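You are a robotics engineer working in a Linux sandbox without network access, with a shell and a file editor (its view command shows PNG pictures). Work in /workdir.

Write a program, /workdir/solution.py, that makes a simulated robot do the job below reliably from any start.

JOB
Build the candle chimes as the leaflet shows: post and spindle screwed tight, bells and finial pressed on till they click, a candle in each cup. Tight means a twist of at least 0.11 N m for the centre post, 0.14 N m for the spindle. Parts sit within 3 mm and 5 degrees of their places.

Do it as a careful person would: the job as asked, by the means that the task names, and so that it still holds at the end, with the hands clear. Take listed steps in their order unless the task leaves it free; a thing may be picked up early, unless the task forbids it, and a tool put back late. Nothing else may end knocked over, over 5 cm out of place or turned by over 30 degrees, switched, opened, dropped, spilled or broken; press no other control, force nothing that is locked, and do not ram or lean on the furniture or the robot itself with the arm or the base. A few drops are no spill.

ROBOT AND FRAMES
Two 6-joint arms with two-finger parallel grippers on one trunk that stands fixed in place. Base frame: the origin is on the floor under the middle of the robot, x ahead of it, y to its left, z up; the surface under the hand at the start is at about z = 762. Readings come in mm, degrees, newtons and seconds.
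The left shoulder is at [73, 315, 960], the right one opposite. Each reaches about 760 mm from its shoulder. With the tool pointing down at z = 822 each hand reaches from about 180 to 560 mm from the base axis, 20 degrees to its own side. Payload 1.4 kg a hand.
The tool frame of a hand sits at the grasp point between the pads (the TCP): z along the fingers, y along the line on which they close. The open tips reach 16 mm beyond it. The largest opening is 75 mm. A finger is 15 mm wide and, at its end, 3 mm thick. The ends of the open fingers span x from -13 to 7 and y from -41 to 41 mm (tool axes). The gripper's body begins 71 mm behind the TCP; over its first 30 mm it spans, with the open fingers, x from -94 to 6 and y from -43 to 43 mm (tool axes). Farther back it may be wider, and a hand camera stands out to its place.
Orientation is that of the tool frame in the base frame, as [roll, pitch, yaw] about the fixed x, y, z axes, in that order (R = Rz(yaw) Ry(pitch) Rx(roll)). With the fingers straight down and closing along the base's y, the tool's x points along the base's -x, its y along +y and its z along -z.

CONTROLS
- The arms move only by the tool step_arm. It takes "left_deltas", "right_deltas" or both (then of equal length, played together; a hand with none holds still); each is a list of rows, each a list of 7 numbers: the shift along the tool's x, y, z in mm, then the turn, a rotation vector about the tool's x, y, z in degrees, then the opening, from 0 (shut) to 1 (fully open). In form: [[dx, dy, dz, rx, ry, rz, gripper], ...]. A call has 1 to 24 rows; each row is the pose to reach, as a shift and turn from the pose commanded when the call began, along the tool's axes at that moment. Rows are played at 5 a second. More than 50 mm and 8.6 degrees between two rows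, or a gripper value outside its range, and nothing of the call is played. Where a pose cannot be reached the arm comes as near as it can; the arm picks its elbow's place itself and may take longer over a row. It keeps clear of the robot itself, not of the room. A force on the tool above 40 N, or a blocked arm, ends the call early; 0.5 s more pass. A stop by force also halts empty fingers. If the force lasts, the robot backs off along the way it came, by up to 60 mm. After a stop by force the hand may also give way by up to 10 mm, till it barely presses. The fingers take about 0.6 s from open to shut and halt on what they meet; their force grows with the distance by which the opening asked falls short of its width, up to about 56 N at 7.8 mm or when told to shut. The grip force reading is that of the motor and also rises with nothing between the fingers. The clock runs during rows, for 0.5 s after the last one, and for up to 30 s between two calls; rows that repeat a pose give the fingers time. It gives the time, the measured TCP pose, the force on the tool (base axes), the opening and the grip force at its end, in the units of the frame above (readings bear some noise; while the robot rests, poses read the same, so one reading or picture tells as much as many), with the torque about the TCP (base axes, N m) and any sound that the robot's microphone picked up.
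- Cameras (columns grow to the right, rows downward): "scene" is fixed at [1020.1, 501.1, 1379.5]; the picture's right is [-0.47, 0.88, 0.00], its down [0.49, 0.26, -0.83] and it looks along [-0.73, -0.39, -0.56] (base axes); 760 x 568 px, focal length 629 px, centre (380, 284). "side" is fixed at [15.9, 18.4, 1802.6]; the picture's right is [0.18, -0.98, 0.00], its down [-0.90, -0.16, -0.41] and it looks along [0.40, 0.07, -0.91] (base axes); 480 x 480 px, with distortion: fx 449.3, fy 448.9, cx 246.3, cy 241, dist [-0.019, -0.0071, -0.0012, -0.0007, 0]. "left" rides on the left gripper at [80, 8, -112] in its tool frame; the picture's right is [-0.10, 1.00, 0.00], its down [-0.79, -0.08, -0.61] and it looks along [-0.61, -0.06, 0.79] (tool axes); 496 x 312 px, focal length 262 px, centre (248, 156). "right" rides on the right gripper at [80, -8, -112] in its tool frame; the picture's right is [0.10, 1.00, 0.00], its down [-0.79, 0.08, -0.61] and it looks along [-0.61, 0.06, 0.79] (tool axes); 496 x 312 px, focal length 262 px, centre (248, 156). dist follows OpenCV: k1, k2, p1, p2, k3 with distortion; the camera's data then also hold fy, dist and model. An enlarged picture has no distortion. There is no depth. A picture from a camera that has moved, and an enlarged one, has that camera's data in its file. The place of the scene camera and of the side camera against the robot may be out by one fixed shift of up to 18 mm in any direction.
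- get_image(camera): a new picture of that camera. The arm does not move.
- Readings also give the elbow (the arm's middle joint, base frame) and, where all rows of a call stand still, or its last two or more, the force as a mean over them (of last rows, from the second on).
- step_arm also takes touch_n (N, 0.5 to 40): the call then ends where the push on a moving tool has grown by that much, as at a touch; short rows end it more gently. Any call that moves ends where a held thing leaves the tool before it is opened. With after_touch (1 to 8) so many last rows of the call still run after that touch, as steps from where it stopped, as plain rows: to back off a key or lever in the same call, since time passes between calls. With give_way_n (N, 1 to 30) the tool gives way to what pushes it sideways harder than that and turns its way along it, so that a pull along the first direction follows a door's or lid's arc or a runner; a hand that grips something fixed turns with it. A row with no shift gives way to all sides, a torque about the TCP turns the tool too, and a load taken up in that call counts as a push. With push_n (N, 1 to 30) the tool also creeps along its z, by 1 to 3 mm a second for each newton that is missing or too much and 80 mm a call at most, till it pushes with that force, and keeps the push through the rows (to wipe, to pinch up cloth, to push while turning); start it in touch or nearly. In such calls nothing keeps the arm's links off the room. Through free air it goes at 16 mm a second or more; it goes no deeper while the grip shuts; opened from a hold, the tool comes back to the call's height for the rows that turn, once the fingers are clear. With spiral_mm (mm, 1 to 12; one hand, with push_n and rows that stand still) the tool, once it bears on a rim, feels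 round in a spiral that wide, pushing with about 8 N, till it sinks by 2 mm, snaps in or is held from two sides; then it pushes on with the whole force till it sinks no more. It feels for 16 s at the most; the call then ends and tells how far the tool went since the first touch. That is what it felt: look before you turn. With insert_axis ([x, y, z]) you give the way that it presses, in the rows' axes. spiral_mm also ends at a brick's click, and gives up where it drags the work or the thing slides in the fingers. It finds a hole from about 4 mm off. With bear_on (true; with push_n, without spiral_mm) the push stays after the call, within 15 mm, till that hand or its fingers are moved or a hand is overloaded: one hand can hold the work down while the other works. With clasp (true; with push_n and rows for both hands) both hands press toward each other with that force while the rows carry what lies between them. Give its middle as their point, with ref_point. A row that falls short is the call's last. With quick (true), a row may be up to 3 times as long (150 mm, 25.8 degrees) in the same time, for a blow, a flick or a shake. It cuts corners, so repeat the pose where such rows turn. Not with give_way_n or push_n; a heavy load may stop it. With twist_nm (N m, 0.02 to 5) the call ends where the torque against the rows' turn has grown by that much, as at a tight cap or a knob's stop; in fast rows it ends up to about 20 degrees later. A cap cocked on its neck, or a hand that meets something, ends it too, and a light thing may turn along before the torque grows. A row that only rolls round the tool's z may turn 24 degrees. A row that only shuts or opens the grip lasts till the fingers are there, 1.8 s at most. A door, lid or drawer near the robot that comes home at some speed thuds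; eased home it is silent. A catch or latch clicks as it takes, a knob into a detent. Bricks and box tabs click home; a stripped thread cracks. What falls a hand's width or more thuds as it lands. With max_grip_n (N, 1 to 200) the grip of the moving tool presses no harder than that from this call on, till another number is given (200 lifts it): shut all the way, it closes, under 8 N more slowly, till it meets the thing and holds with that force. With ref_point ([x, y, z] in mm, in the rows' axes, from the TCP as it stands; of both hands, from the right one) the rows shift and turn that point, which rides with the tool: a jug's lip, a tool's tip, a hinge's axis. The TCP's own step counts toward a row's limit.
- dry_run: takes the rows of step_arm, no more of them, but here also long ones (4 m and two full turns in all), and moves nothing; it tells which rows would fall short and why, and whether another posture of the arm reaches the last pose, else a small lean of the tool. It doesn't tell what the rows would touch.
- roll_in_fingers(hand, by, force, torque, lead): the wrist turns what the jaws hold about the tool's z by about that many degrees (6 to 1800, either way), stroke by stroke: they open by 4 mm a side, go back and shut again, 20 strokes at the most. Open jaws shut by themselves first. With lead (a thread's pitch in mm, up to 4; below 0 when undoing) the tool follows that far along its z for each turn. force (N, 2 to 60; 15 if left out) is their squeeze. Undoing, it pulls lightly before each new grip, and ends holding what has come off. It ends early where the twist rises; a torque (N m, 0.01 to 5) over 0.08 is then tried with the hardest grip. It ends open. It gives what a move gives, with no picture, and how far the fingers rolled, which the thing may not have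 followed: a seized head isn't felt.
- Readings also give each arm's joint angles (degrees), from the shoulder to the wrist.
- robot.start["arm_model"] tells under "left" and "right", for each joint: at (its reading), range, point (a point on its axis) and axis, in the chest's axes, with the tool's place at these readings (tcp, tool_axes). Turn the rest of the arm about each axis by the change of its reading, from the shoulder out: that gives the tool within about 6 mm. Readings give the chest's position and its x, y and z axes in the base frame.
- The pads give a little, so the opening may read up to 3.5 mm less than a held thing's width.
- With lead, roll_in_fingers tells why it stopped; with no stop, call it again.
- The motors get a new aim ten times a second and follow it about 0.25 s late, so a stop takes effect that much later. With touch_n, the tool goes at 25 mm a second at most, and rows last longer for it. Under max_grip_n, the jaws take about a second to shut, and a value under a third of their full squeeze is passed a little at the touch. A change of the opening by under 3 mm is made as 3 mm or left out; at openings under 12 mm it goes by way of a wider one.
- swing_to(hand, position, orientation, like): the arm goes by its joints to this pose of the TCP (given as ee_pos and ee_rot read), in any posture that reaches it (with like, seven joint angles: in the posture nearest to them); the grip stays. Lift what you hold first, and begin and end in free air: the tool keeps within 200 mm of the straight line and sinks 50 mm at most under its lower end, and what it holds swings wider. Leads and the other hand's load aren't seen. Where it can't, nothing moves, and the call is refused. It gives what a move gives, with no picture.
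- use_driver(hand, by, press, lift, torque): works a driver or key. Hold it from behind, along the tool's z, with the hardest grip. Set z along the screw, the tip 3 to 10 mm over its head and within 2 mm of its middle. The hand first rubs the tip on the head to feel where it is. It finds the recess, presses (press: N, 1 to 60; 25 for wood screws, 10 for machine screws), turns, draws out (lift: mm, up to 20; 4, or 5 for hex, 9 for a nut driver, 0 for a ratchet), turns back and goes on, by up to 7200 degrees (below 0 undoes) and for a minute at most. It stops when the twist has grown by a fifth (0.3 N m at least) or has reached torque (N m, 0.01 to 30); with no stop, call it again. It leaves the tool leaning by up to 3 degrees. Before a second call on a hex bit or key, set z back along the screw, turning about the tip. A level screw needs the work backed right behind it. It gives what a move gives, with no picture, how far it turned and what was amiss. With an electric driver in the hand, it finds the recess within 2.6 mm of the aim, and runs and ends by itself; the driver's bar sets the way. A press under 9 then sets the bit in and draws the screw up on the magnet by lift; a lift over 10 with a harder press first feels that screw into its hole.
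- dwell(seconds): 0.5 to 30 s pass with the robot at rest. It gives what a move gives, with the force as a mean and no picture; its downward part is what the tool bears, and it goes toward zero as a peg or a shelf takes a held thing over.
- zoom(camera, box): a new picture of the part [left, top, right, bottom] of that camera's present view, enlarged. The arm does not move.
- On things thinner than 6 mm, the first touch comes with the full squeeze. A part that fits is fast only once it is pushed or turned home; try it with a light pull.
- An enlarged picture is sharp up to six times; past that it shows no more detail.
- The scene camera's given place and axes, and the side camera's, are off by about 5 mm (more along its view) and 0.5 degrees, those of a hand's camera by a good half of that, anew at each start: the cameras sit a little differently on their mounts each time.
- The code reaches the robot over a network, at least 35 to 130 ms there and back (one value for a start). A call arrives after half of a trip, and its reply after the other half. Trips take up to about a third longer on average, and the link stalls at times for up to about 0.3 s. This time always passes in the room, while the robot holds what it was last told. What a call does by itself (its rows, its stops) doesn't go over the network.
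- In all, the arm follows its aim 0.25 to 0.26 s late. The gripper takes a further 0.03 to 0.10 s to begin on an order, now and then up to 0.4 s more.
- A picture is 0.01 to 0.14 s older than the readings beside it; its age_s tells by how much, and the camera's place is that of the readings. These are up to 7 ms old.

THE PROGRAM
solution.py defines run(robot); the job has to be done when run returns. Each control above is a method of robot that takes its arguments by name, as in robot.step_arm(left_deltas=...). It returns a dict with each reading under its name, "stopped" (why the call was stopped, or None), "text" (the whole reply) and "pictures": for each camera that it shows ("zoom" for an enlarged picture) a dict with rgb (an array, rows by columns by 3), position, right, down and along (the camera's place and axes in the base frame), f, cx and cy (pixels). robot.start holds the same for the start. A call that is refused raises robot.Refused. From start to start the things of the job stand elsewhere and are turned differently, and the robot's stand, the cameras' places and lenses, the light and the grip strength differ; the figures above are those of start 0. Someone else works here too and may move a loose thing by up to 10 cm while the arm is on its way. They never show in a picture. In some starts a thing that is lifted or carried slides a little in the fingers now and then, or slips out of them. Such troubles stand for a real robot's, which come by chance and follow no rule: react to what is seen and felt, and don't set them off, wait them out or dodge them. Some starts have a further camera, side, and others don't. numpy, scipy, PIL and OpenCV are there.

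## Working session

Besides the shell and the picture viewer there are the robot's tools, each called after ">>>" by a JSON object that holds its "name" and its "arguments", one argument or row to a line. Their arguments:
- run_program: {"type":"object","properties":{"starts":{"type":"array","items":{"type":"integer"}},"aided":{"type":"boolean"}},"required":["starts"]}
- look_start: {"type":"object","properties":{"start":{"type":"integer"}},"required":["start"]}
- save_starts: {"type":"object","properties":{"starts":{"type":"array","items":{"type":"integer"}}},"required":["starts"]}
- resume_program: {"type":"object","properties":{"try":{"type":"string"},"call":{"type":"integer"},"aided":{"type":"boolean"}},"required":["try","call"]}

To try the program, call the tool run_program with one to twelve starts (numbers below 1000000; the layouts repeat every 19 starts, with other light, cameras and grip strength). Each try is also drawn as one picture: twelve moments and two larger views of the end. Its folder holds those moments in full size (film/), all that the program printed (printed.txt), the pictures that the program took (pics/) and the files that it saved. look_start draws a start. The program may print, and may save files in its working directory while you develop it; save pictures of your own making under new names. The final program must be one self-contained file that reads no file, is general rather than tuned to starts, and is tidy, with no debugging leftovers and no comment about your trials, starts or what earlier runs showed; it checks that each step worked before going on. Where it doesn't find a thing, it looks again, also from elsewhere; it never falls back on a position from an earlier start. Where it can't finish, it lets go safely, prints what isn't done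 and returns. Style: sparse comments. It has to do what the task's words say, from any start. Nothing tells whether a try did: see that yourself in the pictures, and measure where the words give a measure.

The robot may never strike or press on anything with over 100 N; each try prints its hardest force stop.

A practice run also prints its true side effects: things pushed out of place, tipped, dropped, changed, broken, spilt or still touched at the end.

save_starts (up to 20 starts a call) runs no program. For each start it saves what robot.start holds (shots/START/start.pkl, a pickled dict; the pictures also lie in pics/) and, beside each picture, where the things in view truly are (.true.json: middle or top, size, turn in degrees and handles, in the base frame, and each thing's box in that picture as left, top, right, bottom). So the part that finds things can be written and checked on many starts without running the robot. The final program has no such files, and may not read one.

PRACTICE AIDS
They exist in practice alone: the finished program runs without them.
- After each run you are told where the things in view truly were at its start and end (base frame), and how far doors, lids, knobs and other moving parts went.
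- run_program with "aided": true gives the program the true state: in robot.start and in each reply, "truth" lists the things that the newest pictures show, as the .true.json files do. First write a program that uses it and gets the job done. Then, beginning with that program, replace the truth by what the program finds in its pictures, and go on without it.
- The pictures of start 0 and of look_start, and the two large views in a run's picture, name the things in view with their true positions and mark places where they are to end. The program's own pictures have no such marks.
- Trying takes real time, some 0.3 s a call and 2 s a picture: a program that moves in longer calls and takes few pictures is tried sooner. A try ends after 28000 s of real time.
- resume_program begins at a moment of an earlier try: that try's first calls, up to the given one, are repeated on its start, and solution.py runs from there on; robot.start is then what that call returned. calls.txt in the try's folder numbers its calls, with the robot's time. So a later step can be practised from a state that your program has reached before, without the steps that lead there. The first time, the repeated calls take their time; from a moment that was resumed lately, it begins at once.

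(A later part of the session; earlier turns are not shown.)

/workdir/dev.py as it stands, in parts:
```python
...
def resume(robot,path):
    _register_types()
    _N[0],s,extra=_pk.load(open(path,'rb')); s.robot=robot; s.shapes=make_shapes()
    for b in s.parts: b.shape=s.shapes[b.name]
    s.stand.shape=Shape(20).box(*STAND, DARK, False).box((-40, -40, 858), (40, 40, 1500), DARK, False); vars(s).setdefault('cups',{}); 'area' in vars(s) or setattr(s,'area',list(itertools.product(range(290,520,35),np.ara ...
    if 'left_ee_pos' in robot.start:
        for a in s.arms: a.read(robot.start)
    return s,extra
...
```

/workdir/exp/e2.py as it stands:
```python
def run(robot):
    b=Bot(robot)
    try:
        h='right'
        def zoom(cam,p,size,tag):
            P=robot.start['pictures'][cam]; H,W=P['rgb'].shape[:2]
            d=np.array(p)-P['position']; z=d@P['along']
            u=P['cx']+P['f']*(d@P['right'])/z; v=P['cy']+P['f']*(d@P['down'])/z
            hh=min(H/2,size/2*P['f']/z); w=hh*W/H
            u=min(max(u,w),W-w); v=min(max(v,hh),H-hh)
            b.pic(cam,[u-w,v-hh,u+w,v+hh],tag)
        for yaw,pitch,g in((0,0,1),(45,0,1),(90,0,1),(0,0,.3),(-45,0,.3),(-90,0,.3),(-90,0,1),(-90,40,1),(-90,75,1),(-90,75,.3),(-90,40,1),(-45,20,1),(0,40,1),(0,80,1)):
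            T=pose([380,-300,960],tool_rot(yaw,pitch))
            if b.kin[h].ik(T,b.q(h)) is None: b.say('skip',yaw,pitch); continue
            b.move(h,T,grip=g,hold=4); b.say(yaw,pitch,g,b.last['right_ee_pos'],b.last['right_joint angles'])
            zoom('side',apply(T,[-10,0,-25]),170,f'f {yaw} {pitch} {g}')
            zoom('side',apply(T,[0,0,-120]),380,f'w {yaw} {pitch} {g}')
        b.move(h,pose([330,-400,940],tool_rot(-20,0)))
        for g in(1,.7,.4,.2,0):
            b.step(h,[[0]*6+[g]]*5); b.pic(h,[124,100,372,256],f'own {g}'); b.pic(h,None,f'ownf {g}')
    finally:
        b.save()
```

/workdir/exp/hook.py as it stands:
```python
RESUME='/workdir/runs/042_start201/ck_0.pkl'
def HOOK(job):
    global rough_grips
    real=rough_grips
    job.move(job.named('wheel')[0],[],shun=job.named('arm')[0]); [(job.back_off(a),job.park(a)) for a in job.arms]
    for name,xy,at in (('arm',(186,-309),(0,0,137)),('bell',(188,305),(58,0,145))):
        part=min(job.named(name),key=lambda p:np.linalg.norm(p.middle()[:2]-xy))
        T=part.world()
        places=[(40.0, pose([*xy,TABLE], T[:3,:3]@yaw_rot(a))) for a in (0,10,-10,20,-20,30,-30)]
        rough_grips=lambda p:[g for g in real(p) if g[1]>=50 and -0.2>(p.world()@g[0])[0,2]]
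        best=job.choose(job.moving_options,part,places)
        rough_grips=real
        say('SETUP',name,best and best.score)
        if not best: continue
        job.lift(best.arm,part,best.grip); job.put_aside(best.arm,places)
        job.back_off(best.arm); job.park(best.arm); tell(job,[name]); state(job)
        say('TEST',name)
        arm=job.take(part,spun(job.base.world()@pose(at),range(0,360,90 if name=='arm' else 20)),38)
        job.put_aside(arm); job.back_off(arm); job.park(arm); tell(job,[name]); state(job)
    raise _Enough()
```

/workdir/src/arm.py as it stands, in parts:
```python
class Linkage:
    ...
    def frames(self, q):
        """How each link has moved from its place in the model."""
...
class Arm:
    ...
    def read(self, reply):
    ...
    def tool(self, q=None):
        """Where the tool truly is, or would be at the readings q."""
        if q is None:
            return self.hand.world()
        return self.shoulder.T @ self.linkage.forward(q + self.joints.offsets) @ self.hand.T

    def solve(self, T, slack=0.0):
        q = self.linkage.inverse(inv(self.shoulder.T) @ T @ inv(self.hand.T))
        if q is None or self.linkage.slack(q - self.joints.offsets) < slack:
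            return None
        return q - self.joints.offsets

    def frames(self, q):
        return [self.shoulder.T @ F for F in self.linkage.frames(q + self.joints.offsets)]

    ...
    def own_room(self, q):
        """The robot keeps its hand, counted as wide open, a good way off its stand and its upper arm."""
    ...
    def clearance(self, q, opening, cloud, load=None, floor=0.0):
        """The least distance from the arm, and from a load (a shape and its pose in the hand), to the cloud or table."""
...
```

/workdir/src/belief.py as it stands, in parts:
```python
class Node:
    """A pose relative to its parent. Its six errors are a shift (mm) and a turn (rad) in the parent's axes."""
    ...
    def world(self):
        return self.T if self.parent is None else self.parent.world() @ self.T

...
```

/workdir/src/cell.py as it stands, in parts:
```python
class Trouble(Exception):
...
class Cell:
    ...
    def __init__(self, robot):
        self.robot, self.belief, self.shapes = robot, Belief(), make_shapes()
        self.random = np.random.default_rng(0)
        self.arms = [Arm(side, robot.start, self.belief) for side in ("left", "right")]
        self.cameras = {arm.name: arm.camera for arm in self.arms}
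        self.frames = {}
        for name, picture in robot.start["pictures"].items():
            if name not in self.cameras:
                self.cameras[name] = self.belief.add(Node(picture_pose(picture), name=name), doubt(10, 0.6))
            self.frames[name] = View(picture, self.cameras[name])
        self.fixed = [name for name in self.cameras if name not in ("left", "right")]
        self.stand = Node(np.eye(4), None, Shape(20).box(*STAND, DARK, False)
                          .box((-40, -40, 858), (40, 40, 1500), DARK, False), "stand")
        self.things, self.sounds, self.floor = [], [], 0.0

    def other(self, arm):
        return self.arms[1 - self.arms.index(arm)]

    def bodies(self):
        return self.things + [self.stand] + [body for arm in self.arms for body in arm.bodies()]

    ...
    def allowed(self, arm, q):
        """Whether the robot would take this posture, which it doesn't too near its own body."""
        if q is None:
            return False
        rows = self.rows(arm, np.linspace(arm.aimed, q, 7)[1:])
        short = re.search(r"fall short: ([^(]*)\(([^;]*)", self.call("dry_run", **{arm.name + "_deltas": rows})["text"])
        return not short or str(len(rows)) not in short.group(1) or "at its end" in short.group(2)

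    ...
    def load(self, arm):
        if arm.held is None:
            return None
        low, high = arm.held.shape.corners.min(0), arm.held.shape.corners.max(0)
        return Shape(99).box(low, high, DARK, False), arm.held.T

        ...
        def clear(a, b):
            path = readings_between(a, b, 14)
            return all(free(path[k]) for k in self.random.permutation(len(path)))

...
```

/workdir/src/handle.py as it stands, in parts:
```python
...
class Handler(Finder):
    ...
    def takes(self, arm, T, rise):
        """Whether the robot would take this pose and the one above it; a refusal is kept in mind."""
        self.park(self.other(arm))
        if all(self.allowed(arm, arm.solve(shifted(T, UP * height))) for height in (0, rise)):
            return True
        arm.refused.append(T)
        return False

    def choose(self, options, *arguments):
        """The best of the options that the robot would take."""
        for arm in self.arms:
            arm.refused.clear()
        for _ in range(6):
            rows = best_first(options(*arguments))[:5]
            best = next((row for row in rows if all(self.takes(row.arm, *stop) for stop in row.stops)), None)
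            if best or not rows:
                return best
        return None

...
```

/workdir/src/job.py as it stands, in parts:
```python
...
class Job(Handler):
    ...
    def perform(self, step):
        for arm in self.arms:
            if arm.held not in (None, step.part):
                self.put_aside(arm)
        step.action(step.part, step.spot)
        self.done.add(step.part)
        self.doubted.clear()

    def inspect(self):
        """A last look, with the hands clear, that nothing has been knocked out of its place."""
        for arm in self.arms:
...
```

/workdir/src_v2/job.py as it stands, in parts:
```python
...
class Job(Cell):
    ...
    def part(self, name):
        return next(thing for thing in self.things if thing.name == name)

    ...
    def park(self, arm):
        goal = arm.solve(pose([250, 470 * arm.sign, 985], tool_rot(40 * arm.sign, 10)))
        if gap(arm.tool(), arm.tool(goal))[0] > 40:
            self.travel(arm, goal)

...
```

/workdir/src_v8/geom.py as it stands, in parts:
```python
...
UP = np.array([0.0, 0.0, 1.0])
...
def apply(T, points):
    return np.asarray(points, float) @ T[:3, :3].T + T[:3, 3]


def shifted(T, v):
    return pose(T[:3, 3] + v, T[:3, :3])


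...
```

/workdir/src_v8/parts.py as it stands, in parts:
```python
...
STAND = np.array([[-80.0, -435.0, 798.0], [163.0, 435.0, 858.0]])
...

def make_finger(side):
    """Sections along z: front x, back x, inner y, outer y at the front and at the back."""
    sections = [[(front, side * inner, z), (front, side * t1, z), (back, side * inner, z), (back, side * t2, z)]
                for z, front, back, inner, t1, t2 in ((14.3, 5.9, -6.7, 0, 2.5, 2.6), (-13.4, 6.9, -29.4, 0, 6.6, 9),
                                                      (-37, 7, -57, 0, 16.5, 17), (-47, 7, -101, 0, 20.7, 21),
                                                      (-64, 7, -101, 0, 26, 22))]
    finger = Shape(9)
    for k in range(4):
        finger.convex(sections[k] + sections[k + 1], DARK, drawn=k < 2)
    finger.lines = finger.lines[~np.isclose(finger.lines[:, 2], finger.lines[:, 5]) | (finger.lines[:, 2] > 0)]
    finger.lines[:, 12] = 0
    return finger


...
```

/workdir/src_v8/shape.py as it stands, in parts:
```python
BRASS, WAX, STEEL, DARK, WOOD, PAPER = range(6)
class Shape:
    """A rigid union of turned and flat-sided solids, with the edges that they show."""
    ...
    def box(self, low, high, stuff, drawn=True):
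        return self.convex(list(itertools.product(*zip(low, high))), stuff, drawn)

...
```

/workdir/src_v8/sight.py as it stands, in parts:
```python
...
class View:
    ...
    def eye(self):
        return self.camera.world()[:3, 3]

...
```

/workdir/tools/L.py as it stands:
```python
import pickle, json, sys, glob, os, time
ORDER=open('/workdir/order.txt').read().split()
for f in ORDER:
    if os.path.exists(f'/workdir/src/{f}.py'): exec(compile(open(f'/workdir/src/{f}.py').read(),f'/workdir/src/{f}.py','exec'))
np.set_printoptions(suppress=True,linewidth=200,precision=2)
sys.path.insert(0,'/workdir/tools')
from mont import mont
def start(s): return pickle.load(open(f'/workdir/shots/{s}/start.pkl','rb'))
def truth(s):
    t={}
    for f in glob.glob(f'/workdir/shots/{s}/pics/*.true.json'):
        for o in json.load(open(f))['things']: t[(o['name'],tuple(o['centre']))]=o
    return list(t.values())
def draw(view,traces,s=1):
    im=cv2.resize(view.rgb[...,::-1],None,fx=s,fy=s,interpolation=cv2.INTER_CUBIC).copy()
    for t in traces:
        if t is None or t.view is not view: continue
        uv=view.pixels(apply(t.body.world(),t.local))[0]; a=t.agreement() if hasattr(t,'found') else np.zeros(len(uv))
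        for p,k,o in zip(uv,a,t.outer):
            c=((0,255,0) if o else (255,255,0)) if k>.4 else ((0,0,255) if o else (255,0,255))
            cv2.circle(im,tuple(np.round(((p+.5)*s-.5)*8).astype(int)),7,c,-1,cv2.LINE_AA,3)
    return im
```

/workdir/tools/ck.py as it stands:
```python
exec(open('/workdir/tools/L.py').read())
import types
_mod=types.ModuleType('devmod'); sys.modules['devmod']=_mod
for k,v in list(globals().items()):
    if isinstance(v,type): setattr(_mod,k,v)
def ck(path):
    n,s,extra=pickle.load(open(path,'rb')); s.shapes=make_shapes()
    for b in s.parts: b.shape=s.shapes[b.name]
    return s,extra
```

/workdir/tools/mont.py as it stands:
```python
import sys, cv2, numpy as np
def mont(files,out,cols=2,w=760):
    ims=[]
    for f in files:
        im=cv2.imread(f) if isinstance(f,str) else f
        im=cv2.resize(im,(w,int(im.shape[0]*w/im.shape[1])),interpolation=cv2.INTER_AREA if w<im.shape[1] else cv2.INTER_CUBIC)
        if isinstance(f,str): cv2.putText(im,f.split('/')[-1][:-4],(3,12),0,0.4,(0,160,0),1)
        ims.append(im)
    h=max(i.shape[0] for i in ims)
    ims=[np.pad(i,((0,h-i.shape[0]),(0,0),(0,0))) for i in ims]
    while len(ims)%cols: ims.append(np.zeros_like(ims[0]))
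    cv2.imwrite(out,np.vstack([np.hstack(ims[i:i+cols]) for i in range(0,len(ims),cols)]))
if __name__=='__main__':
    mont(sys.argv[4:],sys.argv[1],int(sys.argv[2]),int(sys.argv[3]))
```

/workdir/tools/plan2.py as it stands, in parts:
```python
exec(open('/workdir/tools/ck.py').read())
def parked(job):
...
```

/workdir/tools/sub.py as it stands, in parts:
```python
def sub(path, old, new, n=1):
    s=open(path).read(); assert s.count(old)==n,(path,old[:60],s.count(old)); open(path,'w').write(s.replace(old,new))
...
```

>>> {"name": "resume_program", "arguments": {
  "try": "042_start201",
  "call": 78
}}

```text
start 201: the program ran to its end; ended at 218 s after 91 calls; force stops 0; side effects: none; picture: runs/043_start201/film.png
truly, at the start (base frame, mm): chime base middle [303.0, 69.0, 779.0], turned 87.0 degrees; chime candle middle [380.0, 357.0, 818.0], turned -90.0 degrees; chime candle middle [380.0, 312.0, 818.0], turned -90.0 degrees; chime candle middle [380.0, 267.0, 818.0], turned -90.0 degrees; chime candle middle [380.0, 222.0, 818.0], turned -90.0 degrees; bell arm middle [202.0, -241.0, 775.0], turned -100.0 degrees; vane wheel middle [335.0, -252.0, 806.0], turned 162.0 degrees; centre post middle [269.0, -97.0, 830.0], turned -62.0 degrees; spindle middle [176.0, -49.0, 773.0], turned -147.0 degrees; bell middle [232.0, 199.0, 777.0], turned -149.0 degrees; bell middle [219.0, 347.0, 777.0], turned -105.0 degrees; flame finial middle [453.0, 270.0, 771.0], turned 84.0 degrees; candle rack middle [380.0, 290.0, 775.0], turned -90.0 degrees; leaflet middle [585.0, -163.0, 895.0], turned -73.0 degrees
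truly, at the end (base frame, mm): chime base middle [303.0, 69.0, 779.0], turned 87.0 degrees; chime candle middle [380.0, 357.0, 818.0], turned -90.0 degrees; chime candle middle [380.0, 312.0, 818.0], turned -90.0 degrees; chime candle middle [380.0, 267.0, 818.0], turned -90.0 degrees; chime candle middle [380.0, 222.0, 818.0], turned -90.0 degrees; bell arm middle [184.0, -309.0, 775.0], turned -100.0 degrees; vane wheel middle [380.0, -112.0, 806.0], turned 102.0 degrees; centre post middle [269.0, -97.0, 830.0], turned -62.0 degrees; spindle middle [176.0, -49.0, 773.0], turned -147.0 degrees; bell middle [232.0, 199.0, 777.0], turned -149.0 degrees; bell middle [219.0, 347.0, 777.0], turned -105.0 degrees; flame finial middle [453.0, 270.0, 771.0], turned 84.0 degrees; candle rack middle [380.0, 290.0, 775.0], turned -90.0 degrees; travel candle middle [-30.0, -570.0, 758.0], turned -168.0 degrees; tea light box middle [-20.0, -670.0, 757.0], turned 178.0 degrees; flapjack middle [506.0, 750.0, 779.0], turned -171.0 degrees
stopped the hand met something over the arm
```

```bash
cd /workdir; cut -c1-200 runs/043_start201/log.txt | sed -n 40,175p
```

```text
  #110 t157 R4 29.0mm 0.1d g32 > 379.9 -105.9 910.8 F1,-0,-0 M-0.02 op31.8 sq0   
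  #111 t160 R12 385.2mm 19.8d g32 > 249.8 -469.4 985.5 F1,-3,2 M0.02 op31.8 sq0   
 OPTION cpu0: 31 right [('lean 20 toward 21', array([ 204.4, -239.3,  784.8])), ('lean 20 toward 21', array([ 187.1, -308.6,  784.8]))] 
SETUP arm 30.638817621950423 
-- grasp right arm 
-- approach right arm 
  #116 t162 R1 0.0mm 0.0d g42 > 248.2 -468.8 985.3 F1,-0,-0 M0.00 op41.9 sq0   
  #117 t164 R11 274.9mm 67.3d g42 > 203.8 -239.8 829.1 F-0,-1,1 M0.04 op41.9 sq0   
-- check right arm 
   @118 right: fing 90/0.0 fing 81/0.1 arm 75/1.5 
   @119 side: arm 80/0.1 
   @120 scene: base 84/0.0 rack 91/0.0 whee 88/0.0 post 91/0.0 fini 91/0.0 bell 75/0.0 bell 87/0.0 spin 73/0.2 
  #121 t167 R5 29.6mm 0.3d g42 touch_=18 > 203.0 -239.9 801.2 F-0,-1,1 M-0.01 op41.9 sq0   
   @122 right: fing 86/0.0 fing 46/0.1 arm 76/0.5 
  #123 t168 R3 13.7mm 0.3d g42 touch_=18 > 204.0 -238.6 786.9 F-0,-0,-0 M-0.01 op41.9 sq0   
   @124 right: fing 83/0.0 fing 42/0.0 arm 76/0.5 
  #125 t170 R2 1.9mm 0.1d g42 > 205.4 -238.3 784.8 F-0,-0,0 M-0.05 op41.9 sq0   
  #126 t171 R2 0.7mm 0.1d g42 > 205.0 -238.3 784.7 F0,-0,1 M-0.05 op41.9 sq0   
  #127 t172 R2 0.7mm 0.1d g42 > 204.2 -239.0 784.5 F-0,0,-1 M-0.01 op41.9 sq0   
  #128 t174 R3 0.0mm 0.0d g0 max_gr=25 > 204.6 -240.0 784.4 F-0,0,1 M0.04 op16.3 sq23   
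  #129 t176 R6 47.3mm 0.3d g0 > 205.5 -241.0 827.9 F-0,1,-2 M0.00 op16.3 sq22   
   @130 right: fing 78/0.0 fing 46/0.1 arm 70/0.5 arm 68/0.7 
 in hand 0.4,-0.7,0.3 tilt 0.3 yaw 6 
-- put_aside right 
  #131 t178 R4 70.5mm 6.3d g0 > 186.3 -309.1 827.8 F1,1,-2 M0.02 op16.3 sq22   
   @132 right: fing 78/0.0 fing 48/0.0 arm 70/0.0 arm 70/0.1 
  #133 t180 R6 38.6mm 0.3d g0 touch_=18 > 185.9 -308.7 790.9 F-1,0,-1 M-0.03 op16.3 sq22   
  #134 t181 R2 4.0mm 0.0d g0 > 187.2 -309.1 787.7 F-0,-0,2 M-0.05 op16.3 sq22   
  #135 t182 R2 3.0mm 0.1d g0 > 187.8 -309.4 784.8 F2,1,0 M-0.02 op16.3 sq22   
  #136 t183 R3 3.1mm 0.1d g0 > 187.3 -308.6 784.6 F1,-1,6 M0.03 op16.3 sq22   
  #137 t185 R3 2.0mm 0.1d g0 > 187.3 -309.1 784.6 F1,0,8 M-0.01 op16.3 sq22   
 sunk -0.1,-1.1,0.1 tilt 0.2 yaw 0 
-- release right 
  #138 t185 R1 4.2mm 0.4d g0 > 187.3 -309.0 784.8 F-1,0,1 M0.01 op16.3 sq22   
  #139 t187 R3 0.0mm 0.0d g34 > 187.1 -309.1 784.5 F1,1,0 M0.01 op34.4 sq0   
  #140 t188 R6 48.8mm 0.4d g34 > 186.9 -309.5 830.4 F0,-0,-1 M0.02 op34.4 sq0   
-- check right arm 
   @141 right: fing 96/0.0 fing 59/0.1 arm 61/1.0 arm 61/1.1 
   @142 scene: arm 85/0.2 
   @143 scene: base 85/0.0 rack 90/0.0 whee 88/0.0 post 91/0.0 fini 91/0.0 bell 78/0.0 bell 84/0.0 spin 73/0.1 
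  #144 t191 R4 29.2mm 0.3d g34 > 188.2 -309.4 859.7 F0,-0,-0 M0.01 op34.4 sq0   
  #145 t192 R4 29.2mm 0.0d g34 > 188.5 -309.1 888.5 F0,0,-2 M0.05 op34.4 sq0   
  #146 t193 R4 29.0mm 0.1d g34 > 188.5 -308.6 917.8 F-2,-1,-2 M0.04 op34.4 sq0   
  #147 t195 R4 29.3mm 0.1d g34 > 189.0 -309.0 947.1 F0,-1,-1 M-0.02 op34.4 sq0   
  #148 t198 R11 174.6mm 62.7d g34 > 251.6 -471.3 987.8 F-1,0,-1 M0.01 op34.4 sq0   
BELIEF base 300,72,778 y-2 t0; leaflet 588,-152,894 y-72 t0; rack 375,294,775 y90 t0; candle 376,227,817 y90 t0; candle 376,272,818 y90 t0; candle 375,317,818 y90 t0; candle 375,362,818 y90 t0; wheel 
TEST arm 
-- take arm 
 OPTION cpu0: 66 right [('lean 12 toward 21', array([ 186.8, -308.5,  784.5])), ('lean 12 toward -62', array([300.9,  72.3, 921.6]))] 
-- move arm 
 OPTION cpu0: 85 right [('lean 20 toward 21', array([ 187.8, -308.1,  784.8])), ('lean 20 toward -99', array([ 309.8, -214.9,  784.8]))] 
-- grasp right arm 
-- approach right arm 
  #157 t202 R1 0.0mm 0.0d g42 > 251.2 -472.1 987.9 F-1,1,-1 M0.00 op42.3 sq0   
  #158 t205 R11 232.1mm 68.8d g42 > 187.2 -308.7 829.3 F-2,-2,1 M0.03 op42.3 sq0   
-- check right arm 
   @159 right: fing 93/0.0 fing 70/0.1 arm 63/0.4 arm 64/0.3 
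   @160 scene: base 84/0.0 rack 89/0.0 whee 88/0.0 post 91/0.0 fini 91/0.0 bell 78/0.0 bell 87/0.0 spin 73/0.1 
  #161 t207 R5 29.3mm 0.2d g42 touch_=18 > 188.7 -308.5 811.1 F0,-1,3 M0.02 op42.3 sq0  {'right hand out of reach, approached as far as the arm can': "row 3 (row 3: the arm would meet the robot's body
  #162 t207 hand=right > 188.8 -308.7 811.2 F0,0,1 M-0.03 op42.3 sq0   
STOPPED Trouble('the hand met something over the arm') Traceback (most recent call last):
  File "solution.py", line 2513, in run
    if HOOK: HOOK(job)
             ~~~~^^^^^
  File "solution.py", line 2545, in HOOK
    arm=job.take(part,spun(job.base.world()@pose(at),range(0,360,90 if name=='arm' else 20)),38)
  File "solution.py", line 2447, in g
    t=_time.process_time(); r=f(s,*a,**k)
                              ~^^^^^^^^^^
  File "solution.py", line 1845, in take
    if self.move(part, self.onward(part, seats, rise), direct.score + 8 if direct else -np.inf):
       ~~~~~~~~~^^^^^^^^^^^^^^^^^^^^^^^^^^^^^^^^^^^^^^^^^^^^^^^^^^^^^^^^^^^^^^^^^^^^^^^^^^^^^^^
  File "solution.py", line 2447, in g
    t=_time.process_time(); r=f(s,*a,**k)
                              ~^^^^^^^^^^
  File "solution.py", line 1869, in move
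    self.lift(best.arm, part, best.grip)
    ~~~~~~~~~^^^^^^^^^^^^^^^^^^^^^^^^^^^
  File "solution.py", line 2447, in g
    t=_time.process_time(); r=f(s,*a,**k)
                              ~^^^^^^^^^^
  File "solution.py", line 1809, in lift
    self.grasp(arm, part, G)
    ~~~~~~~~~~^^^^^^^^^^^^^^
  File "solution.py", line 2447, in g
    t=_time.process_time(); r=f(s,*a,**k)
                              ~^^^^^^^^^^
  File "solution.py", line 1791, in grasp
    self.approach(arm, part, G)
    ~~~~~~~~~~~~~^^^^^^^^^^^^^^
  File "solution.py", line 2447, in g
    t=_time.process_time(); r=f(s,*a,**k)
                              ~^^^^^^^^^^
  File "solution.py", line 1773, in approach
    raise Trouble(f"the hand met something over the {part.name}")
devmod.Trouble: the hand met something over the arm
 
  #163 t208 L2 0.0mm 0.0d g75 > 249.9 470.9 984.2 F0,-0,-0 M0.00 op75.0 sq0   
  #164 t209 R2 0.0mm 0.0d g42 > 188.8 -308.7 811.2 F0,-0,-0 M-0.02 op42.3 sq0   
  #165 t211 R4 29.9mm 0.1d g42 > 188.0 -308.8 837.9 F0,-1,-0 M-0.04 op42.3 sq0   
  #166 t212 R4 27.1mm 0.1d g42 > 187.6 -308.8 865.8 F-0,0,-1 M0.00 op42.3 sq0   
  #167 t214 R4 28.1mm 0.1d g42 > 186.3 -309.0 893.5 F0,0,-0 M0.00 op42.3 sq0   
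  #168 t215 R4 27.9mm 0.0d g42 > 185.5 -308.5 922.5 F-0,-0,-1 M0.01 op42.3 sq0   
  #169 t218 R11 181.8mm 68.1d g42 > 251.5 -470.2 985.1 F0,1,-0 M0.01 op42.3 sq0   
END t218 cpu11 MB132 
```

```bash
cd /workdir && grep "#161" runs/043_start201/log.txt; cat > /tmp/t10.py <<'E'
exec(open('/workdir/tools/ck.py').read())
s,_=ck('/workdir/runs/042_start201/ck_0.pkl')
s.stand.shape=Shape(20).box(*STAND, DARK, False).box((-40, -40, 858), (40, 40, 1500), DARK, False)
R=s.arms[1]; print(np.degrees(R.joints.offsets))
f=open('/workdir/runs/043_start201/calls.pkl','rb'); C={}
while True:
    try: n,name,a,r=pickle.load(f)
    except EOFError: break
    C[n]=(name,a,r)
for n in (131,133,134,137,140,158,161):
    r=C[n][2]; R.read(r); print(n,r['right_ee_pos'],r['right_ee_rot'],'own %.1f'%R.own_room(R.q),np.degrees(R.q).round())
for n in range(149,157): print(n,C[n][0],C[n][2]['text'][:200].replace('\n',' '))
R.read(C[158][2]); T=R.tool(); cloud=apply(np.eye(4),s.stand.shape.cloud)
for h in range(10,-50,-5):
    q=R.solve(shifted(T,UP*h)); fr=[R.mount @ F for F in R.linkage.frames(q)]; Tt=fr[-1]@R.linkage.home
    jaws=apply(Tt,R.jaw_points); core = STAND - [(0, 0, 18), (17, 0, 0)]
    d=np.linalg.norm(jaws - np.clip(jaws, *core), axis=1)
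    print(h,'own %.1f'%R.own_room(q),'jaw %.1f'%(d.min()-10),jaws[d.argmin()].round(),'clear %.1f'%R.clearance(q,42,cloud,floor=-6))
E
python3 /tmp/t10.py
```

```text
  #161 t207 R5 29.3mm 0.2d g42 touch_=18 > 188.7 -308.5 811.1 F0,-1,3 M0.02 op42.3 sq0  {'right hand out of reach, approached as far as the arm can': "row 3 (row 3: the arm would meet the robot's body; short by 4.0 mm and 0.0 degrees)"} 
[ 1.09 -0.14  0.65 -2.25  0.27 -1.43]
131 [182.6, -309.7, 831.1] [179.9, -21.8, -167.9] own 7.5 [  3.  12. 138.  52.  93.  -9.]
133 [182.0, -309.1, 794.0] [-180.0, -22.1, -168.0] own 7.1 [  3.  20. 140.  42.  93.  -8.]
134 [183.2, -309.5, 790.7] [179.9, -21.8, -168.1] own 8.4 [  3.  20. 140.  41.  93.  -8.]
137 [183.3, -309.5, 787.6] [180.0, -21.9, -167.9] own 8.7 [  3.  21. 140.  41.  93.  -8.]
140 [183.2, -310.1, 833.6] [179.9, -22.2, -167.8] own 8.1 [  3.  12. 137.  53.  93.  -9.]
158 [183.2, -309.5, 832.2] [179.6, -22.3, -161.6] own 4.3 [  6.  12. 137.  53.  94. -12.]
161 [184.5, -309.0, 813.5] [179.7, -22.2, -161.6] own 5.6 [  6.  16. 139.  48.  94. -12.]
149 dry_run every row is in reach
150 dry_run every row is in reach
151 dry_run every row is in reach
152 dry_run every row is in reach
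153 dry_run every row is in reach
154 dry_run every row is in reach
155 dry_run every row is in reach
156 dry_run every row is in reach
10 own 4.4 jaw 4.4 [ 160. -275.  832.] clear 4.4
5 own 4.3 jaw 4.3 [ 160. -275.  827.] clear 4.3
0 own 4.3 jaw 4.3 [ 160. -275.  821.] clear 4.3
-5 own 4.3 jaw 4.3 [ 160. -275.  816.] clear 4.3
-10 own 4.3 jaw 4.3 [ 160. -275.  811.] clear 4.3
-15 own 4.2 jaw 4.2 [ 160. -275.  806.] clear 4.2
-20 own 4.2 jaw 4.2 [ 160. -275.  801.] clear 4.2
-25 own 4.2 jaw 4.2 [ 160. -275.  796.] clear 4.2
-30 own 4.2 jaw 4.2 [ 160. -275.  791.] clear 4.2
-35 own 4.1 jaw 4.1 [ 160. -275.  786.] clear 4.1
-40 own 4.1 jaw 4.1 [ 160. -275.  781.] clear 4.1
-45 own 4.6 jaw 4.6 [ 160. -275.  776.] clear 4.6
```

```bash
cd /workdir && cat > /tmp/e7.py <<'E'
exec(open('/workdir/tools/sub.py').read())
H='/workdir/src/handle.py'
sub(H,'''        """Whether the robot would take this pose and the one above it; a refusal is kept in mind."""
        self.park(self.other(arm))
        if all(self.allowed(arm, arm.solve(shifted(T, UP * height))) for height in (0, rise)):
''','''        """Whether the robot would take this pose and the way up from it; a refusal is kept in mind."""
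        self.park(self.other(arm))
        heights = np.linspace(0, rise, 8 if T[0, 3] < STAND[1, 0] + 80 else 2)
        if all(self.allowed(arm, arm.solve(shifted(T, UP * height))) for height in heights):
''',1)
sub(H,'''        for arm in self.arms:
            arm.refused.clear()
        for _ in range(6):
''','''        for _ in range(6):
''',1)
sub(H,'''                raise Trouble(f"the hand met something over the {part.name}")
''','''                arm.refused.append(part.world() @ G)
                raise Trouble(f"the hand met something over the {part.name}")
''',1)
sub('/workdir/src/job.py','''        self.doubted.clear()
''','''        self.doubted.clear()
        for arm in self.arms:
            arm.refused.clear()
''',1)
E
python3 /tmp/e7.py; ./mk.sh dev.py exp/hook.py; grep -n "refused" src/*.py | cut -c1-160
```

```text
src/arm.py:95:        self.held, self.held_at, self.refused = None, None, []
src/cell.py:52:            raise Trouble(f"{name} was refused: {refusal}")
src/handle.py:122:        if q is None or above is None or any(max(np.divide(gap(T, bad), (20, 10))) < 1 for bad in arm.refused):
src/handle.py:160:        arm.refused.append(T)
src/handle.py:262:                arm.refused.append(part.world() @ G)
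src/job.py:432:            arm.refused.clear()
```

>>> {"name": "resume_program", "arguments": {
  "try": "042_start201",
  "call": 78
}}

```text
start 201: the program ran to its end; ended at 222 s after 115 calls; force stops 0; side effects: none; picture: runs/044_start201/film.png
truly, at the start (base frame, mm): chime base middle [303.0, 69.0, 779.0], turned 87.0 degrees; chime candle middle [380.0, 357.0, 818.0], turned -90.0 degrees; chime candle middle [380.0, 312.0, 818.0], turned -90.0 degrees; chime candle middle [380.0, 267.0, 818.0], turned -90.0 degrees; chime candle middle [380.0, 222.0, 818.0], turned -90.0 degrees; bell arm middle [202.0, -241.0, 775.0], turned -100.0 degrees; vane wheel middle [335.0, -252.0, 806.0], turned 162.0 degrees; centre post middle [269.0, -97.0, 830.0], turned -62.0 degrees; spindle middle [176.0, -49.0, 773.0], turned -147.0 degrees; bell middle [232.0, 199.0, 777.0], turned -149.0 degrees; bell middle [219.0, 347.0, 777.0], turned -105.0 degrees; flame finial middle [453.0, 270.0, 771.0], turned 84.0 degrees; candle rack middle [380.0, 290.0, 775.0], turned -90.0 degrees; leaflet middle [585.0, -163.0, 895.0], turned -73.0 degrees
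truly, at the end (base frame, mm): chime base middle [303.0, 69.0, 779.0], turned 87.0 degrees; chime candle middle [380.0, 357.0, 818.0], turned -90.0 degrees; chime candle middle [380.0, 312.0, 818.0], turned -90.0 degrees; chime candle middle [380.0, 267.0, 818.0], turned -90.0 degrees; chime candle middle [380.0, 222.0, 818.0], turned -90.0 degrees; bell arm middle [183.0, -308.0, 775.0], turned -99.0 degrees; vane wheel middle [380.0, -112.0, 806.0], turned 102.0 degrees; centre post middle [269.0, -97.0, 830.0], turned -62.0 degrees; spindle middle [176.0, -49.0, 773.0], turned -147.0 degrees; bell middle [232.0, 199.0, 777.0], turned -149.0 degrees; bell middle [219.0, 347.0, 777.0], turned -105.0 degrees; flame finial middle [453.0, 270.0, 771.0], turned 84.0 degrees; candle rack middle [380.0, 290.0, 775.0], turned -90.0 degrees; travel candle middle [-30.0, -570.0, 758.0], turned -168.0 degrees; tea light box middle [-20.0, -670.0, 757.0], turned 178.0 degrees; flapjack middle [473.0, 744.0, 779.0], turned -171.0 degrees
stopped the arm isn't where it was
```

```bash
cd /workdir; grep -v "^  #.*[LR][0-9]* [0-9.]*mm.*sq[0-9]* *$\|^   @" runs/044_start201/log.txt | cut -c1-210 | head -90
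```

```text
-- move wheel 
 OPTION cpu1: -8 right [('lean 0 toward 3', array([ 335.2, -248.9,  839. ])), ('lean 0 toward -57', array([ 379. , -107.4,  839. ]))] 
-- grasp right wheel 
-- approach right wheel 
-- check right wheel 
 in hand 0.0,0.3,1.9 tilt 0.3 yaw 0 
-- put_aside right 
 route right 3 cpu0.3 
 sunk 0.1,0.8,0.1 tilt 0.2 yaw 0 
-- release right 
-- check right wheel 
 OPTION cpu0: 31 right [('lean 20 toward 21', array([ 204.4, -239.4,  784.8])), ('lean 20 toward 21', array([ 187.1, -308.6,  784.8]))] 
SETUP arm 30.63906837413392 
-- grasp right arm 
-- approach right arm 
-- check right arm 
 in hand -0.3,0.4,0.3 tilt 0.1 yaw 6 
-- put_aside right 
 sunk -0.6,-0.2,0.0 tilt 0.1 yaw 0 
-- release right 
-- check right arm 
BELIEF base 300,72,778 y-2 t0; leaflet 588,-152,894 y-72 t0; rack 375,294,775 y90 t0; candle 376,227,817 y90 t0; candle 376,272,818 y90 t0; candle 375,317,818 y90 t0; candle 375,362,818 y90 t0; wheel 381,-108,8
TEST arm 
-- take arm 
 OPTION cpu0: 55 right [('lean 12 toward 22', array([ 185.1, -307.4,  784.5])), ('lean 12 toward -62', array([300.8,  72.2, 921.6]))] 
-- move arm 
 OPTION cpu1: 82 right [('lean 20 toward 14', array([ 186.1, -307.2,  784.8])), ('lean 20 toward -46', array([ 310.8, -249.6,  784.8]))] 
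-- grasp right arm 
-- approach right arm 
-- check right arm 
STOPPED Lost("the arm isn't where it was") Traceback (most recent call last):
  File "solution.py", line 2515, in run
    if HOOK: HOOK(job)
             ~~~~^^^^^
  File "solution.py", line 2547, in HOOK
    arm=job.take(part,spun(job.base.world()@pose(at),range(0,360,90 if name=='arm' else 20)),38)
  File "solution.py", line 2449, in g
    t=_time.process_time(); r=f(s,*a,**k)
                              ~^^^^^^^^^^
  File "solution.py", line 1845, in take
    if self.move(part, self.onward(part, seats, rise), direct.score + 8 if direct else -np.inf):
       ~~~~~~~~~^^^^^^^^^^^^^^^^^^^^^^^^^^^^^^^^^^^^^^^^^^^^^^^^^^^^^^^^^^^^^^^^^^^^^^^^^^^^^^^
  File "solution.py", line 2449, in g
    t=_time.process_time(); r=f(s,*a,**k)
                              ~^^^^^^^^^^
  File "solution.py", line 1869, in move
    self.lift(best.arm, part, best.grip)
    ~~~~~~~~~^^^^^^^^^^^^^^^^^^^^^^^^^^^
  File "solution.py", line 2449, in g
    t=_time.process_time(); r=f(s,*a,**k)
                              ~^^^^^^^^^^
  File "solution.py", line 1809, in lift
    self.grasp(arm, part, G)
    ~~~~~~~~~~^^^^^^^^^^^^^^
  File "solution.py", line 2449, in g
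    t=_time.process_time(); r=f(s,*a,**k)
                              ~^^^^^^^^^^
  File "solution.py", line 1791, in grasp
    self.approach(arm, part, G)
    ~~~~~~~~~~~~~^^^^^^^^^^^^^^
  File "solution.py", line 2449, in g
    t=_time.process_time(); r=f(s,*a,**k)
                              ~^^^^^^^^^^
  File "solution.py", line 1775, in approach
    raise Lost(part)
devmod.Lost: the arm isn't where it was
 
END t222 cpu15 MB132 
```

```bash
cd /workdir && grep -B14 "^STOPPED" runs/044_start201/log.txt | cut -c1-200; python3 tools/mont.py /tmp/m.png 3 520 $(ls runs/044_start201/v*.jpg | sort -V | tail -9)
```

```text
-- move arm 
 OPTION cpu1: 82 right [('lean 20 toward 14', array([ 186.1, -307.2,  784.8])), ('lean 20 toward -46', array([ 310.8, -249.6,  784.8]))] 
-- grasp right arm 
-- approach right arm 
  #178 t203 R1 0.0mm 0.0d g42 > 252.0 -471.7 987.7 F0,-0,0 M-0.01 op42.1 sq0   
  #179 t206 R10 233.8mm 62.7d g42 > 185.2 -307.2 828.8 F-1,-0,1 M-0.05 op42.1 sq0   
-- check right arm 
   @180 right: fing 88/0.0 fing 61/0.1 arm 57/0.3 arm 58/0.3 
   @181 scene: arm 84/0.2 
   @182 scene: base 84/0.0 rack 91/0.0 whee 89/0.0 post 91/0.0 fini 91/0.0 bell 78/0.0 bell 84/0.0 spin 73/0.1 
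  #183 t209 R5 29.1mm 0.1d g42 touch_=18 > 186.6 -307.9 802.1 F0,-1,1 M0.01 op42.1 sq0   
   @184 right: fing 70/0.0 fing 33/0.0 arm 49/0.3 arm 28/1.0 
  #185 t211 R3 14.2mm 0.2d g42 touch_=18 > 185.7 -307.3 787.5 F1,0,1 M0.00 op42.1 sq0   
   @186 right: fing 55/0.0 fing 25/0.0 arm 33/0.2 arm 12!3/5.9 
STOPPED Lost("the arm isn't where it was") Traceback (most recent call last):
```

View /tmp/m.png

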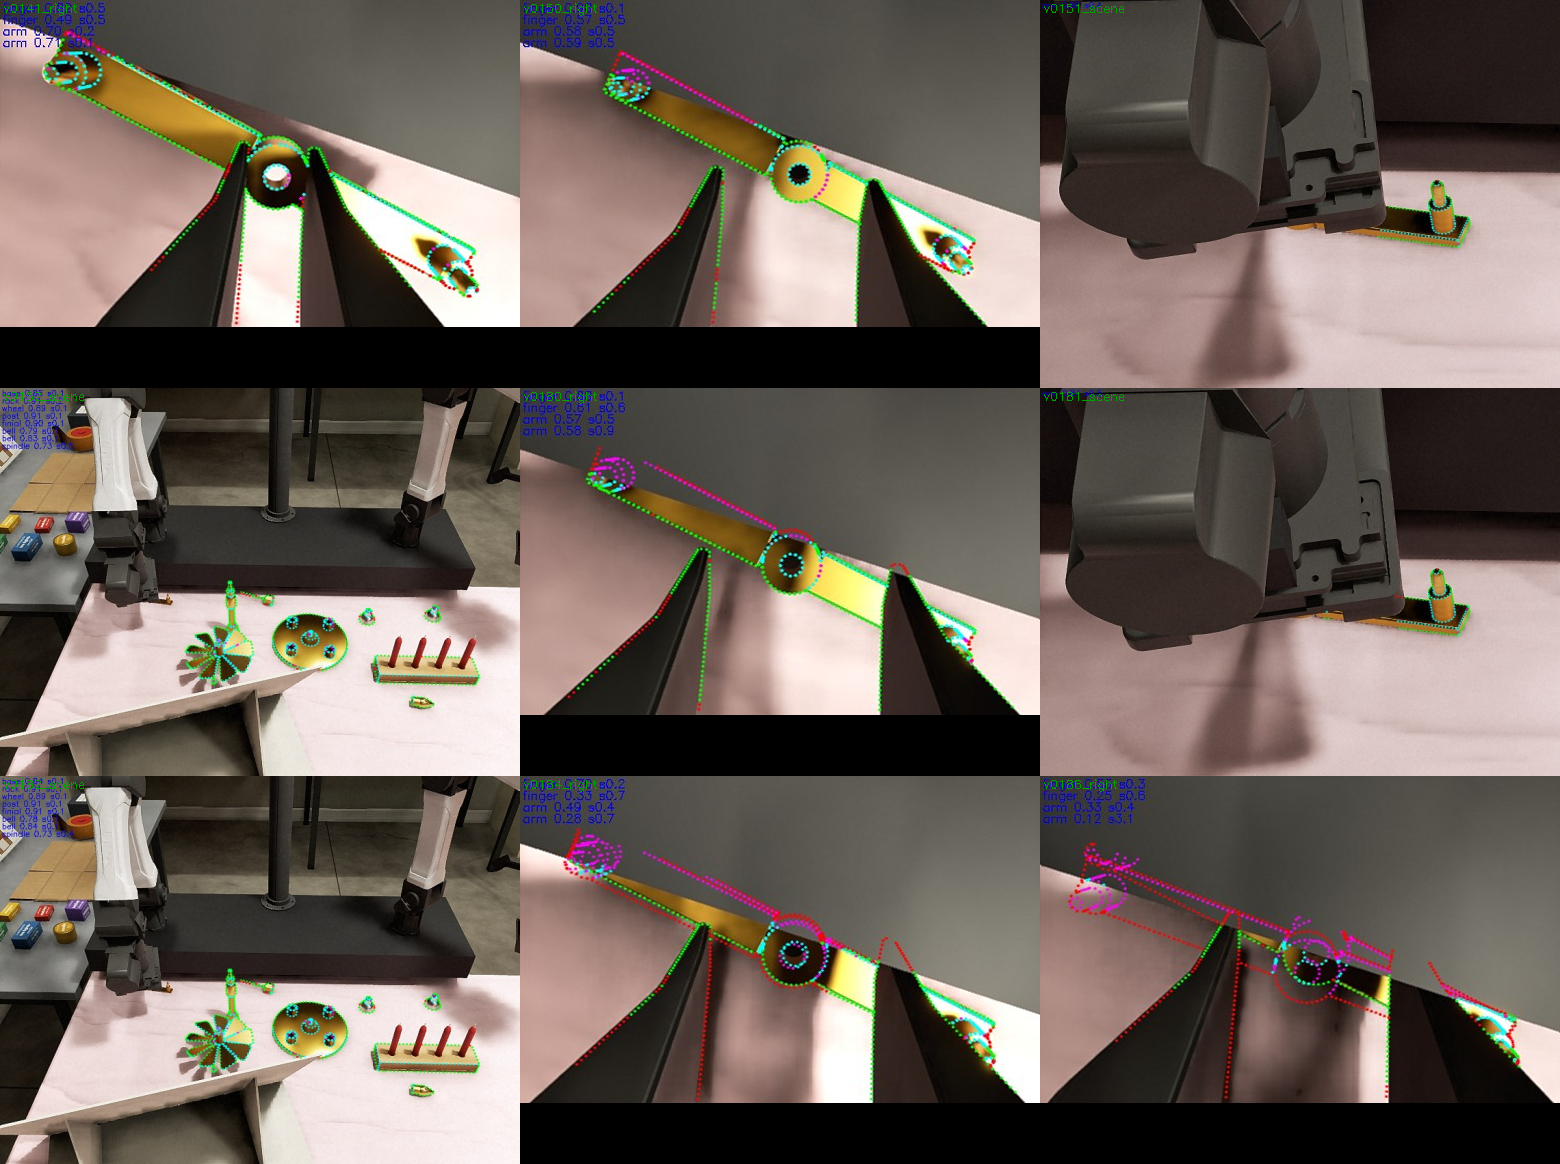

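```bash
cd /workdir && cat > /tmp/e8.py <<'E'
exec(open('/workdir/tools/sub.py').read())
sub('/workdir/src/cell.py','''        self.stand = Node(np.eye(4), None, Shape(20).box(*STAND, DARK, False)
                          .box((-40, -40, 858), (40, 40, 1500), DARK, False), "stand")
''','''        self.stand, self.stand_as_screen = (Node(np.eye(4), None, make_stand(margin), "stand") for margin in (0, 5))
''',1)
sub('/workdir/src/cell.py','''        return self.things + [self.stand] + [body for arm''','''        return self.things + [self.stand_as_screen] + [body for arm''',1)
sub('/workdir/src/parts.py','''def make_finger(side):
''','''def make_stand(margin):
    return Shape(20).box(STAND[0], STAND[1] + [margin, 0, 0], DARK, False).box((-40, -40, 858), (40, 40, 1500), DARK, False)


def make_finger(side):
''',1)
sub('/workdir/dev.py','''s.stand.shape=Shape(20).box(*STAND, DARK, False).box((-40, -40, 858), (40, 40, 1500), DARK, False);''','''s.stand.shape=make_stand(0); s.stand_as_screen=Node(np.eye(4),None,make_stand(5),'stand');''',1)
E
python3 /tmp/e8.py; ./mk.sh dev.py exp/hook.py; grep -n "stand\b\|stand_as" src/*.py | cut -c1-160
```

```text
src/arm.py:165:        """The robot keeps its hand, counted as wide open, a good way off its stand and its upper arm."""
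src/cell.py:34:        self.stand, self.stand_as_screen = (Node(np.eye(4), None, make_stand(margin), "stand") for margin in (0, 5))
src/cell.py:41:        return self.things + [self.stand_as_screen] + [body for arm in self.arms for body in arm.bodies()]
src/cell.py:44:        bodies = self.things + [self.stand] + ([] if alone else self.other(arm).bodies())
src/find.py:314:        """Find everything, and learn how the arms and cameras truly stand against it. Between the things there is surely table."""
src/job.py:181:        """What lies too near the stand for a proper grip is drawn out before the candles are in the way."""
src/parts.py:45:def make_stand(margin):
```

>>> {"name": "resume_program", "arguments": {
  "try": "042_start201",
  "call": 78
}}

```text
start 201: the program ran to its end; ended at 244 s after 168 calls; force stops 0; side effects: none; picture: runs/045_start201/film.png
truly, at the start (base frame, mm): chime base middle [303.0, 69.0, 779.0], turned 87.0 degrees; chime candle middle [380.0, 357.0, 818.0], turned -90.0 degrees; chime candle middle [380.0, 312.0, 818.0], turned -90.0 degrees; chime candle middle [380.0, 267.0, 818.0], turned -90.0 degrees; chime candle middle [380.0, 222.0, 818.0], turned -90.0 degrees; bell arm middle [202.0, -241.0, 775.0], turned -100.0 degrees; vane wheel middle [335.0, -252.0, 806.0], turned 162.0 degrees; centre post middle [269.0, -97.0, 830.0], turned -62.0 degrees; spindle middle [176.0, -49.0, 773.0], turned -147.0 degrees; bell middle [232.0, 199.0, 777.0], turned -149.0 degrees; bell middle [219.0, 347.0, 777.0], turned -105.0 degrees; flame finial middle [453.0, 270.0, 771.0], turned 84.0 degrees; candle rack middle [380.0, 290.0, 775.0], turned -90.0 degrees; leaflet middle [585.0, -163.0, 895.0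], turned -73.0 degrees
truly, at the end (base frame, mm): chime base middle [303.0, 69.0, 779.0], turned 87.0 degrees; chime candle middle [380.0, 357.0, 818.0], turned -90.0 degrees; chime candle middle [380.0, 312.0, 818.0], turned -90.0 degrees; chime candle middle [380.0, 267.0, 818.0], turned -90.0 degrees; chime candle middle [380.0, 222.0, 818.0], turned -90.0 degrees; bell arm middle [238.0, -250.0, 775.0], turned -97.0 degrees; vane wheel middle [381.0, -112.0, 806.0], turned 102.0 degrees; centre post middle [269.0, -97.0, 830.0], turned -62.0 degrees; spindle middle [176.0, -49.0, 773.0], turned -147.0 degrees; bell middle [232.0, 199.0, 777.0], turned -149.0 degrees; bell middle [229.0, 252.0, 777.0], turned -112.0 degrees; flame finial middle [453.0, 270.0, 771.0], turned 84.0 degrees; candle rack middle [380.0, 290.0, 775.0], turned -90.0 degrees; travel candle middle [-30.0, -570.0, 758.0], turned -168.0 degrees; tea light box middle [-20.0, -670.0, 757.0], turned 178.0 degrees; flapjack middle [506.0, 750.0, 779.0], turned -171.0 degrees
stopped the bell isn't where it was
```

```bash
cd /workdir; grep -v "^  #.*[LR][0-9]* [0-9.]*mm.*sq[0-9]* *$\|^   @.*scene" runs/045_start201/log.txt | cut -c1-170 | sed -n '/TEST arm/,$p' | head -110
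```

```text
TEST arm 
-- take arm 
 OPTION cpu0: 69 right [('lean 12 toward 24', array([ 186.8, -310.1,  784.5])), ('lean 12 toward -62', array([300.7,  72.2, 921.6]))] 
-- grasp right arm 
-- approach right arm 
-- check right arm 
   @172 right: fing 93/0.0 fing 74/0.1 arm 82/1.3 
   @176 right: fing 62/0.1 
   @178 right: fing 53/0.1 
   @182 right: fing 72/0.0 fing 44/0.0 arm 75/1.4 
 in hand -0.0,0.2,0.4 tilt 0.3 yaw 6 
-- put_aside right 
   @184 right: fing 79/0.0 fing 41/0.0 arm 78/0.2 
 sunk 0.3,-0.2,-0.2 tilt 0.2 yaw 0 
-- release right 
-- check right arm 
   @193 right: fing 98/0.0 fing 66/0.0 arm 81/0.5 
BELIEF base 300,72,778 y-2 t0; leaflet 588,-152,894 y-72 t0; rack 375,294,775 y90 t0; candle 376,227,817 y90 t0; candle 376,272,818 y90 t0; candle 375,317,818 y90 t0; can
  #207 dry_run left hand would fall short: row 6 (row 6: the arm would meet the robot's body; short by 4.0 mm and 0.0 degrees; no clear posture reaches the last pose from
  #218 dry_run left hand would fall short: row 6 (row 6: the arm would meet the robot's body; short by 5.0 mm and 1.0 degrees; no clear posture reaches the last pose from
 OPTION cpu0: 33 left [('lean 20 toward 40', array([214.1, 351.3, 796.1])), ('lean 20 toward 30', array([189. , 305.6, 796.1]))] 
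SETUP bell 32.947356409304376 
-- grasp left bell 
-- approach left bell 
-- check left bell 
   @237 left: fing 83/0.2 fing 84/0.1 bell 1/0.6 bell 4/10.3 bell 1/0.6 bell 4/10.3 
 chart left @239 
 guess bell 0.56 at [219.5 256.5 762. ] cpu0.2 
   @240 left: bell 53/0.9 bell 27/2.4 bell 25/1.7 
 confirm bell False  
   @241 left: bell 56/2.4 bell 40/7.7 bell 34/1.4 bell 47/3.0 bell 49/3.5 
 confirm bell False  
STOPPED Lost("the bell isn't where it was") Traceback (most recent call last):
  File "solution.py", line 2518, in run
    if HOOK: HOOK(job)
             ~~~~^^^^^
  File "solution.py", line 2547, in HOOK
    job.lift(best.arm,part,best.grip); job.put_aside(best.arm,places)
    ~~~~~~~~^^^^^^^^^^^^^^^^^^^^^^^^^
  File "solution.py", line 2452, in g
    t=_time.process_time(); r=f(s,*a,**k)
                              ~^^^^^^^^^^
  File "solution.py", line 1812, in lift
    self.grasp(arm, part, G)
    ~~~~~~~~~~^^^^^^^^^^^^^^
  File "solution.py", line 2452, in g
    t=_time.process_time(); r=f(s,*a,**k)
                              ~^^^^^^^^^^
  File "solution.py", line 1794, in grasp
    self.approach(arm, part, G)
    ~~~~~~~~~~~~~^^^^^^^^^^^^^^
  File "solution.py", line 2452, in g
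    t=_time.process_time(); r=f(s,*a,**k)
                              ~^^^^^^^^^^
  File "solution.py", line 1772, in approach
    self.check(arm, part)
    ~~~~~~~~~~^^^^^^^^^^^
  File "solution.py", line 2452, in g
    t=_time.process_time(); r=f(s,*a,**k)
                              ~^^^^^^^^^^
  File "solution.py", line 1753, in check
    raise Lost(part)
devmod.Lost: the bell isn't where it was
 
END t244 cpu13 MB149 
```

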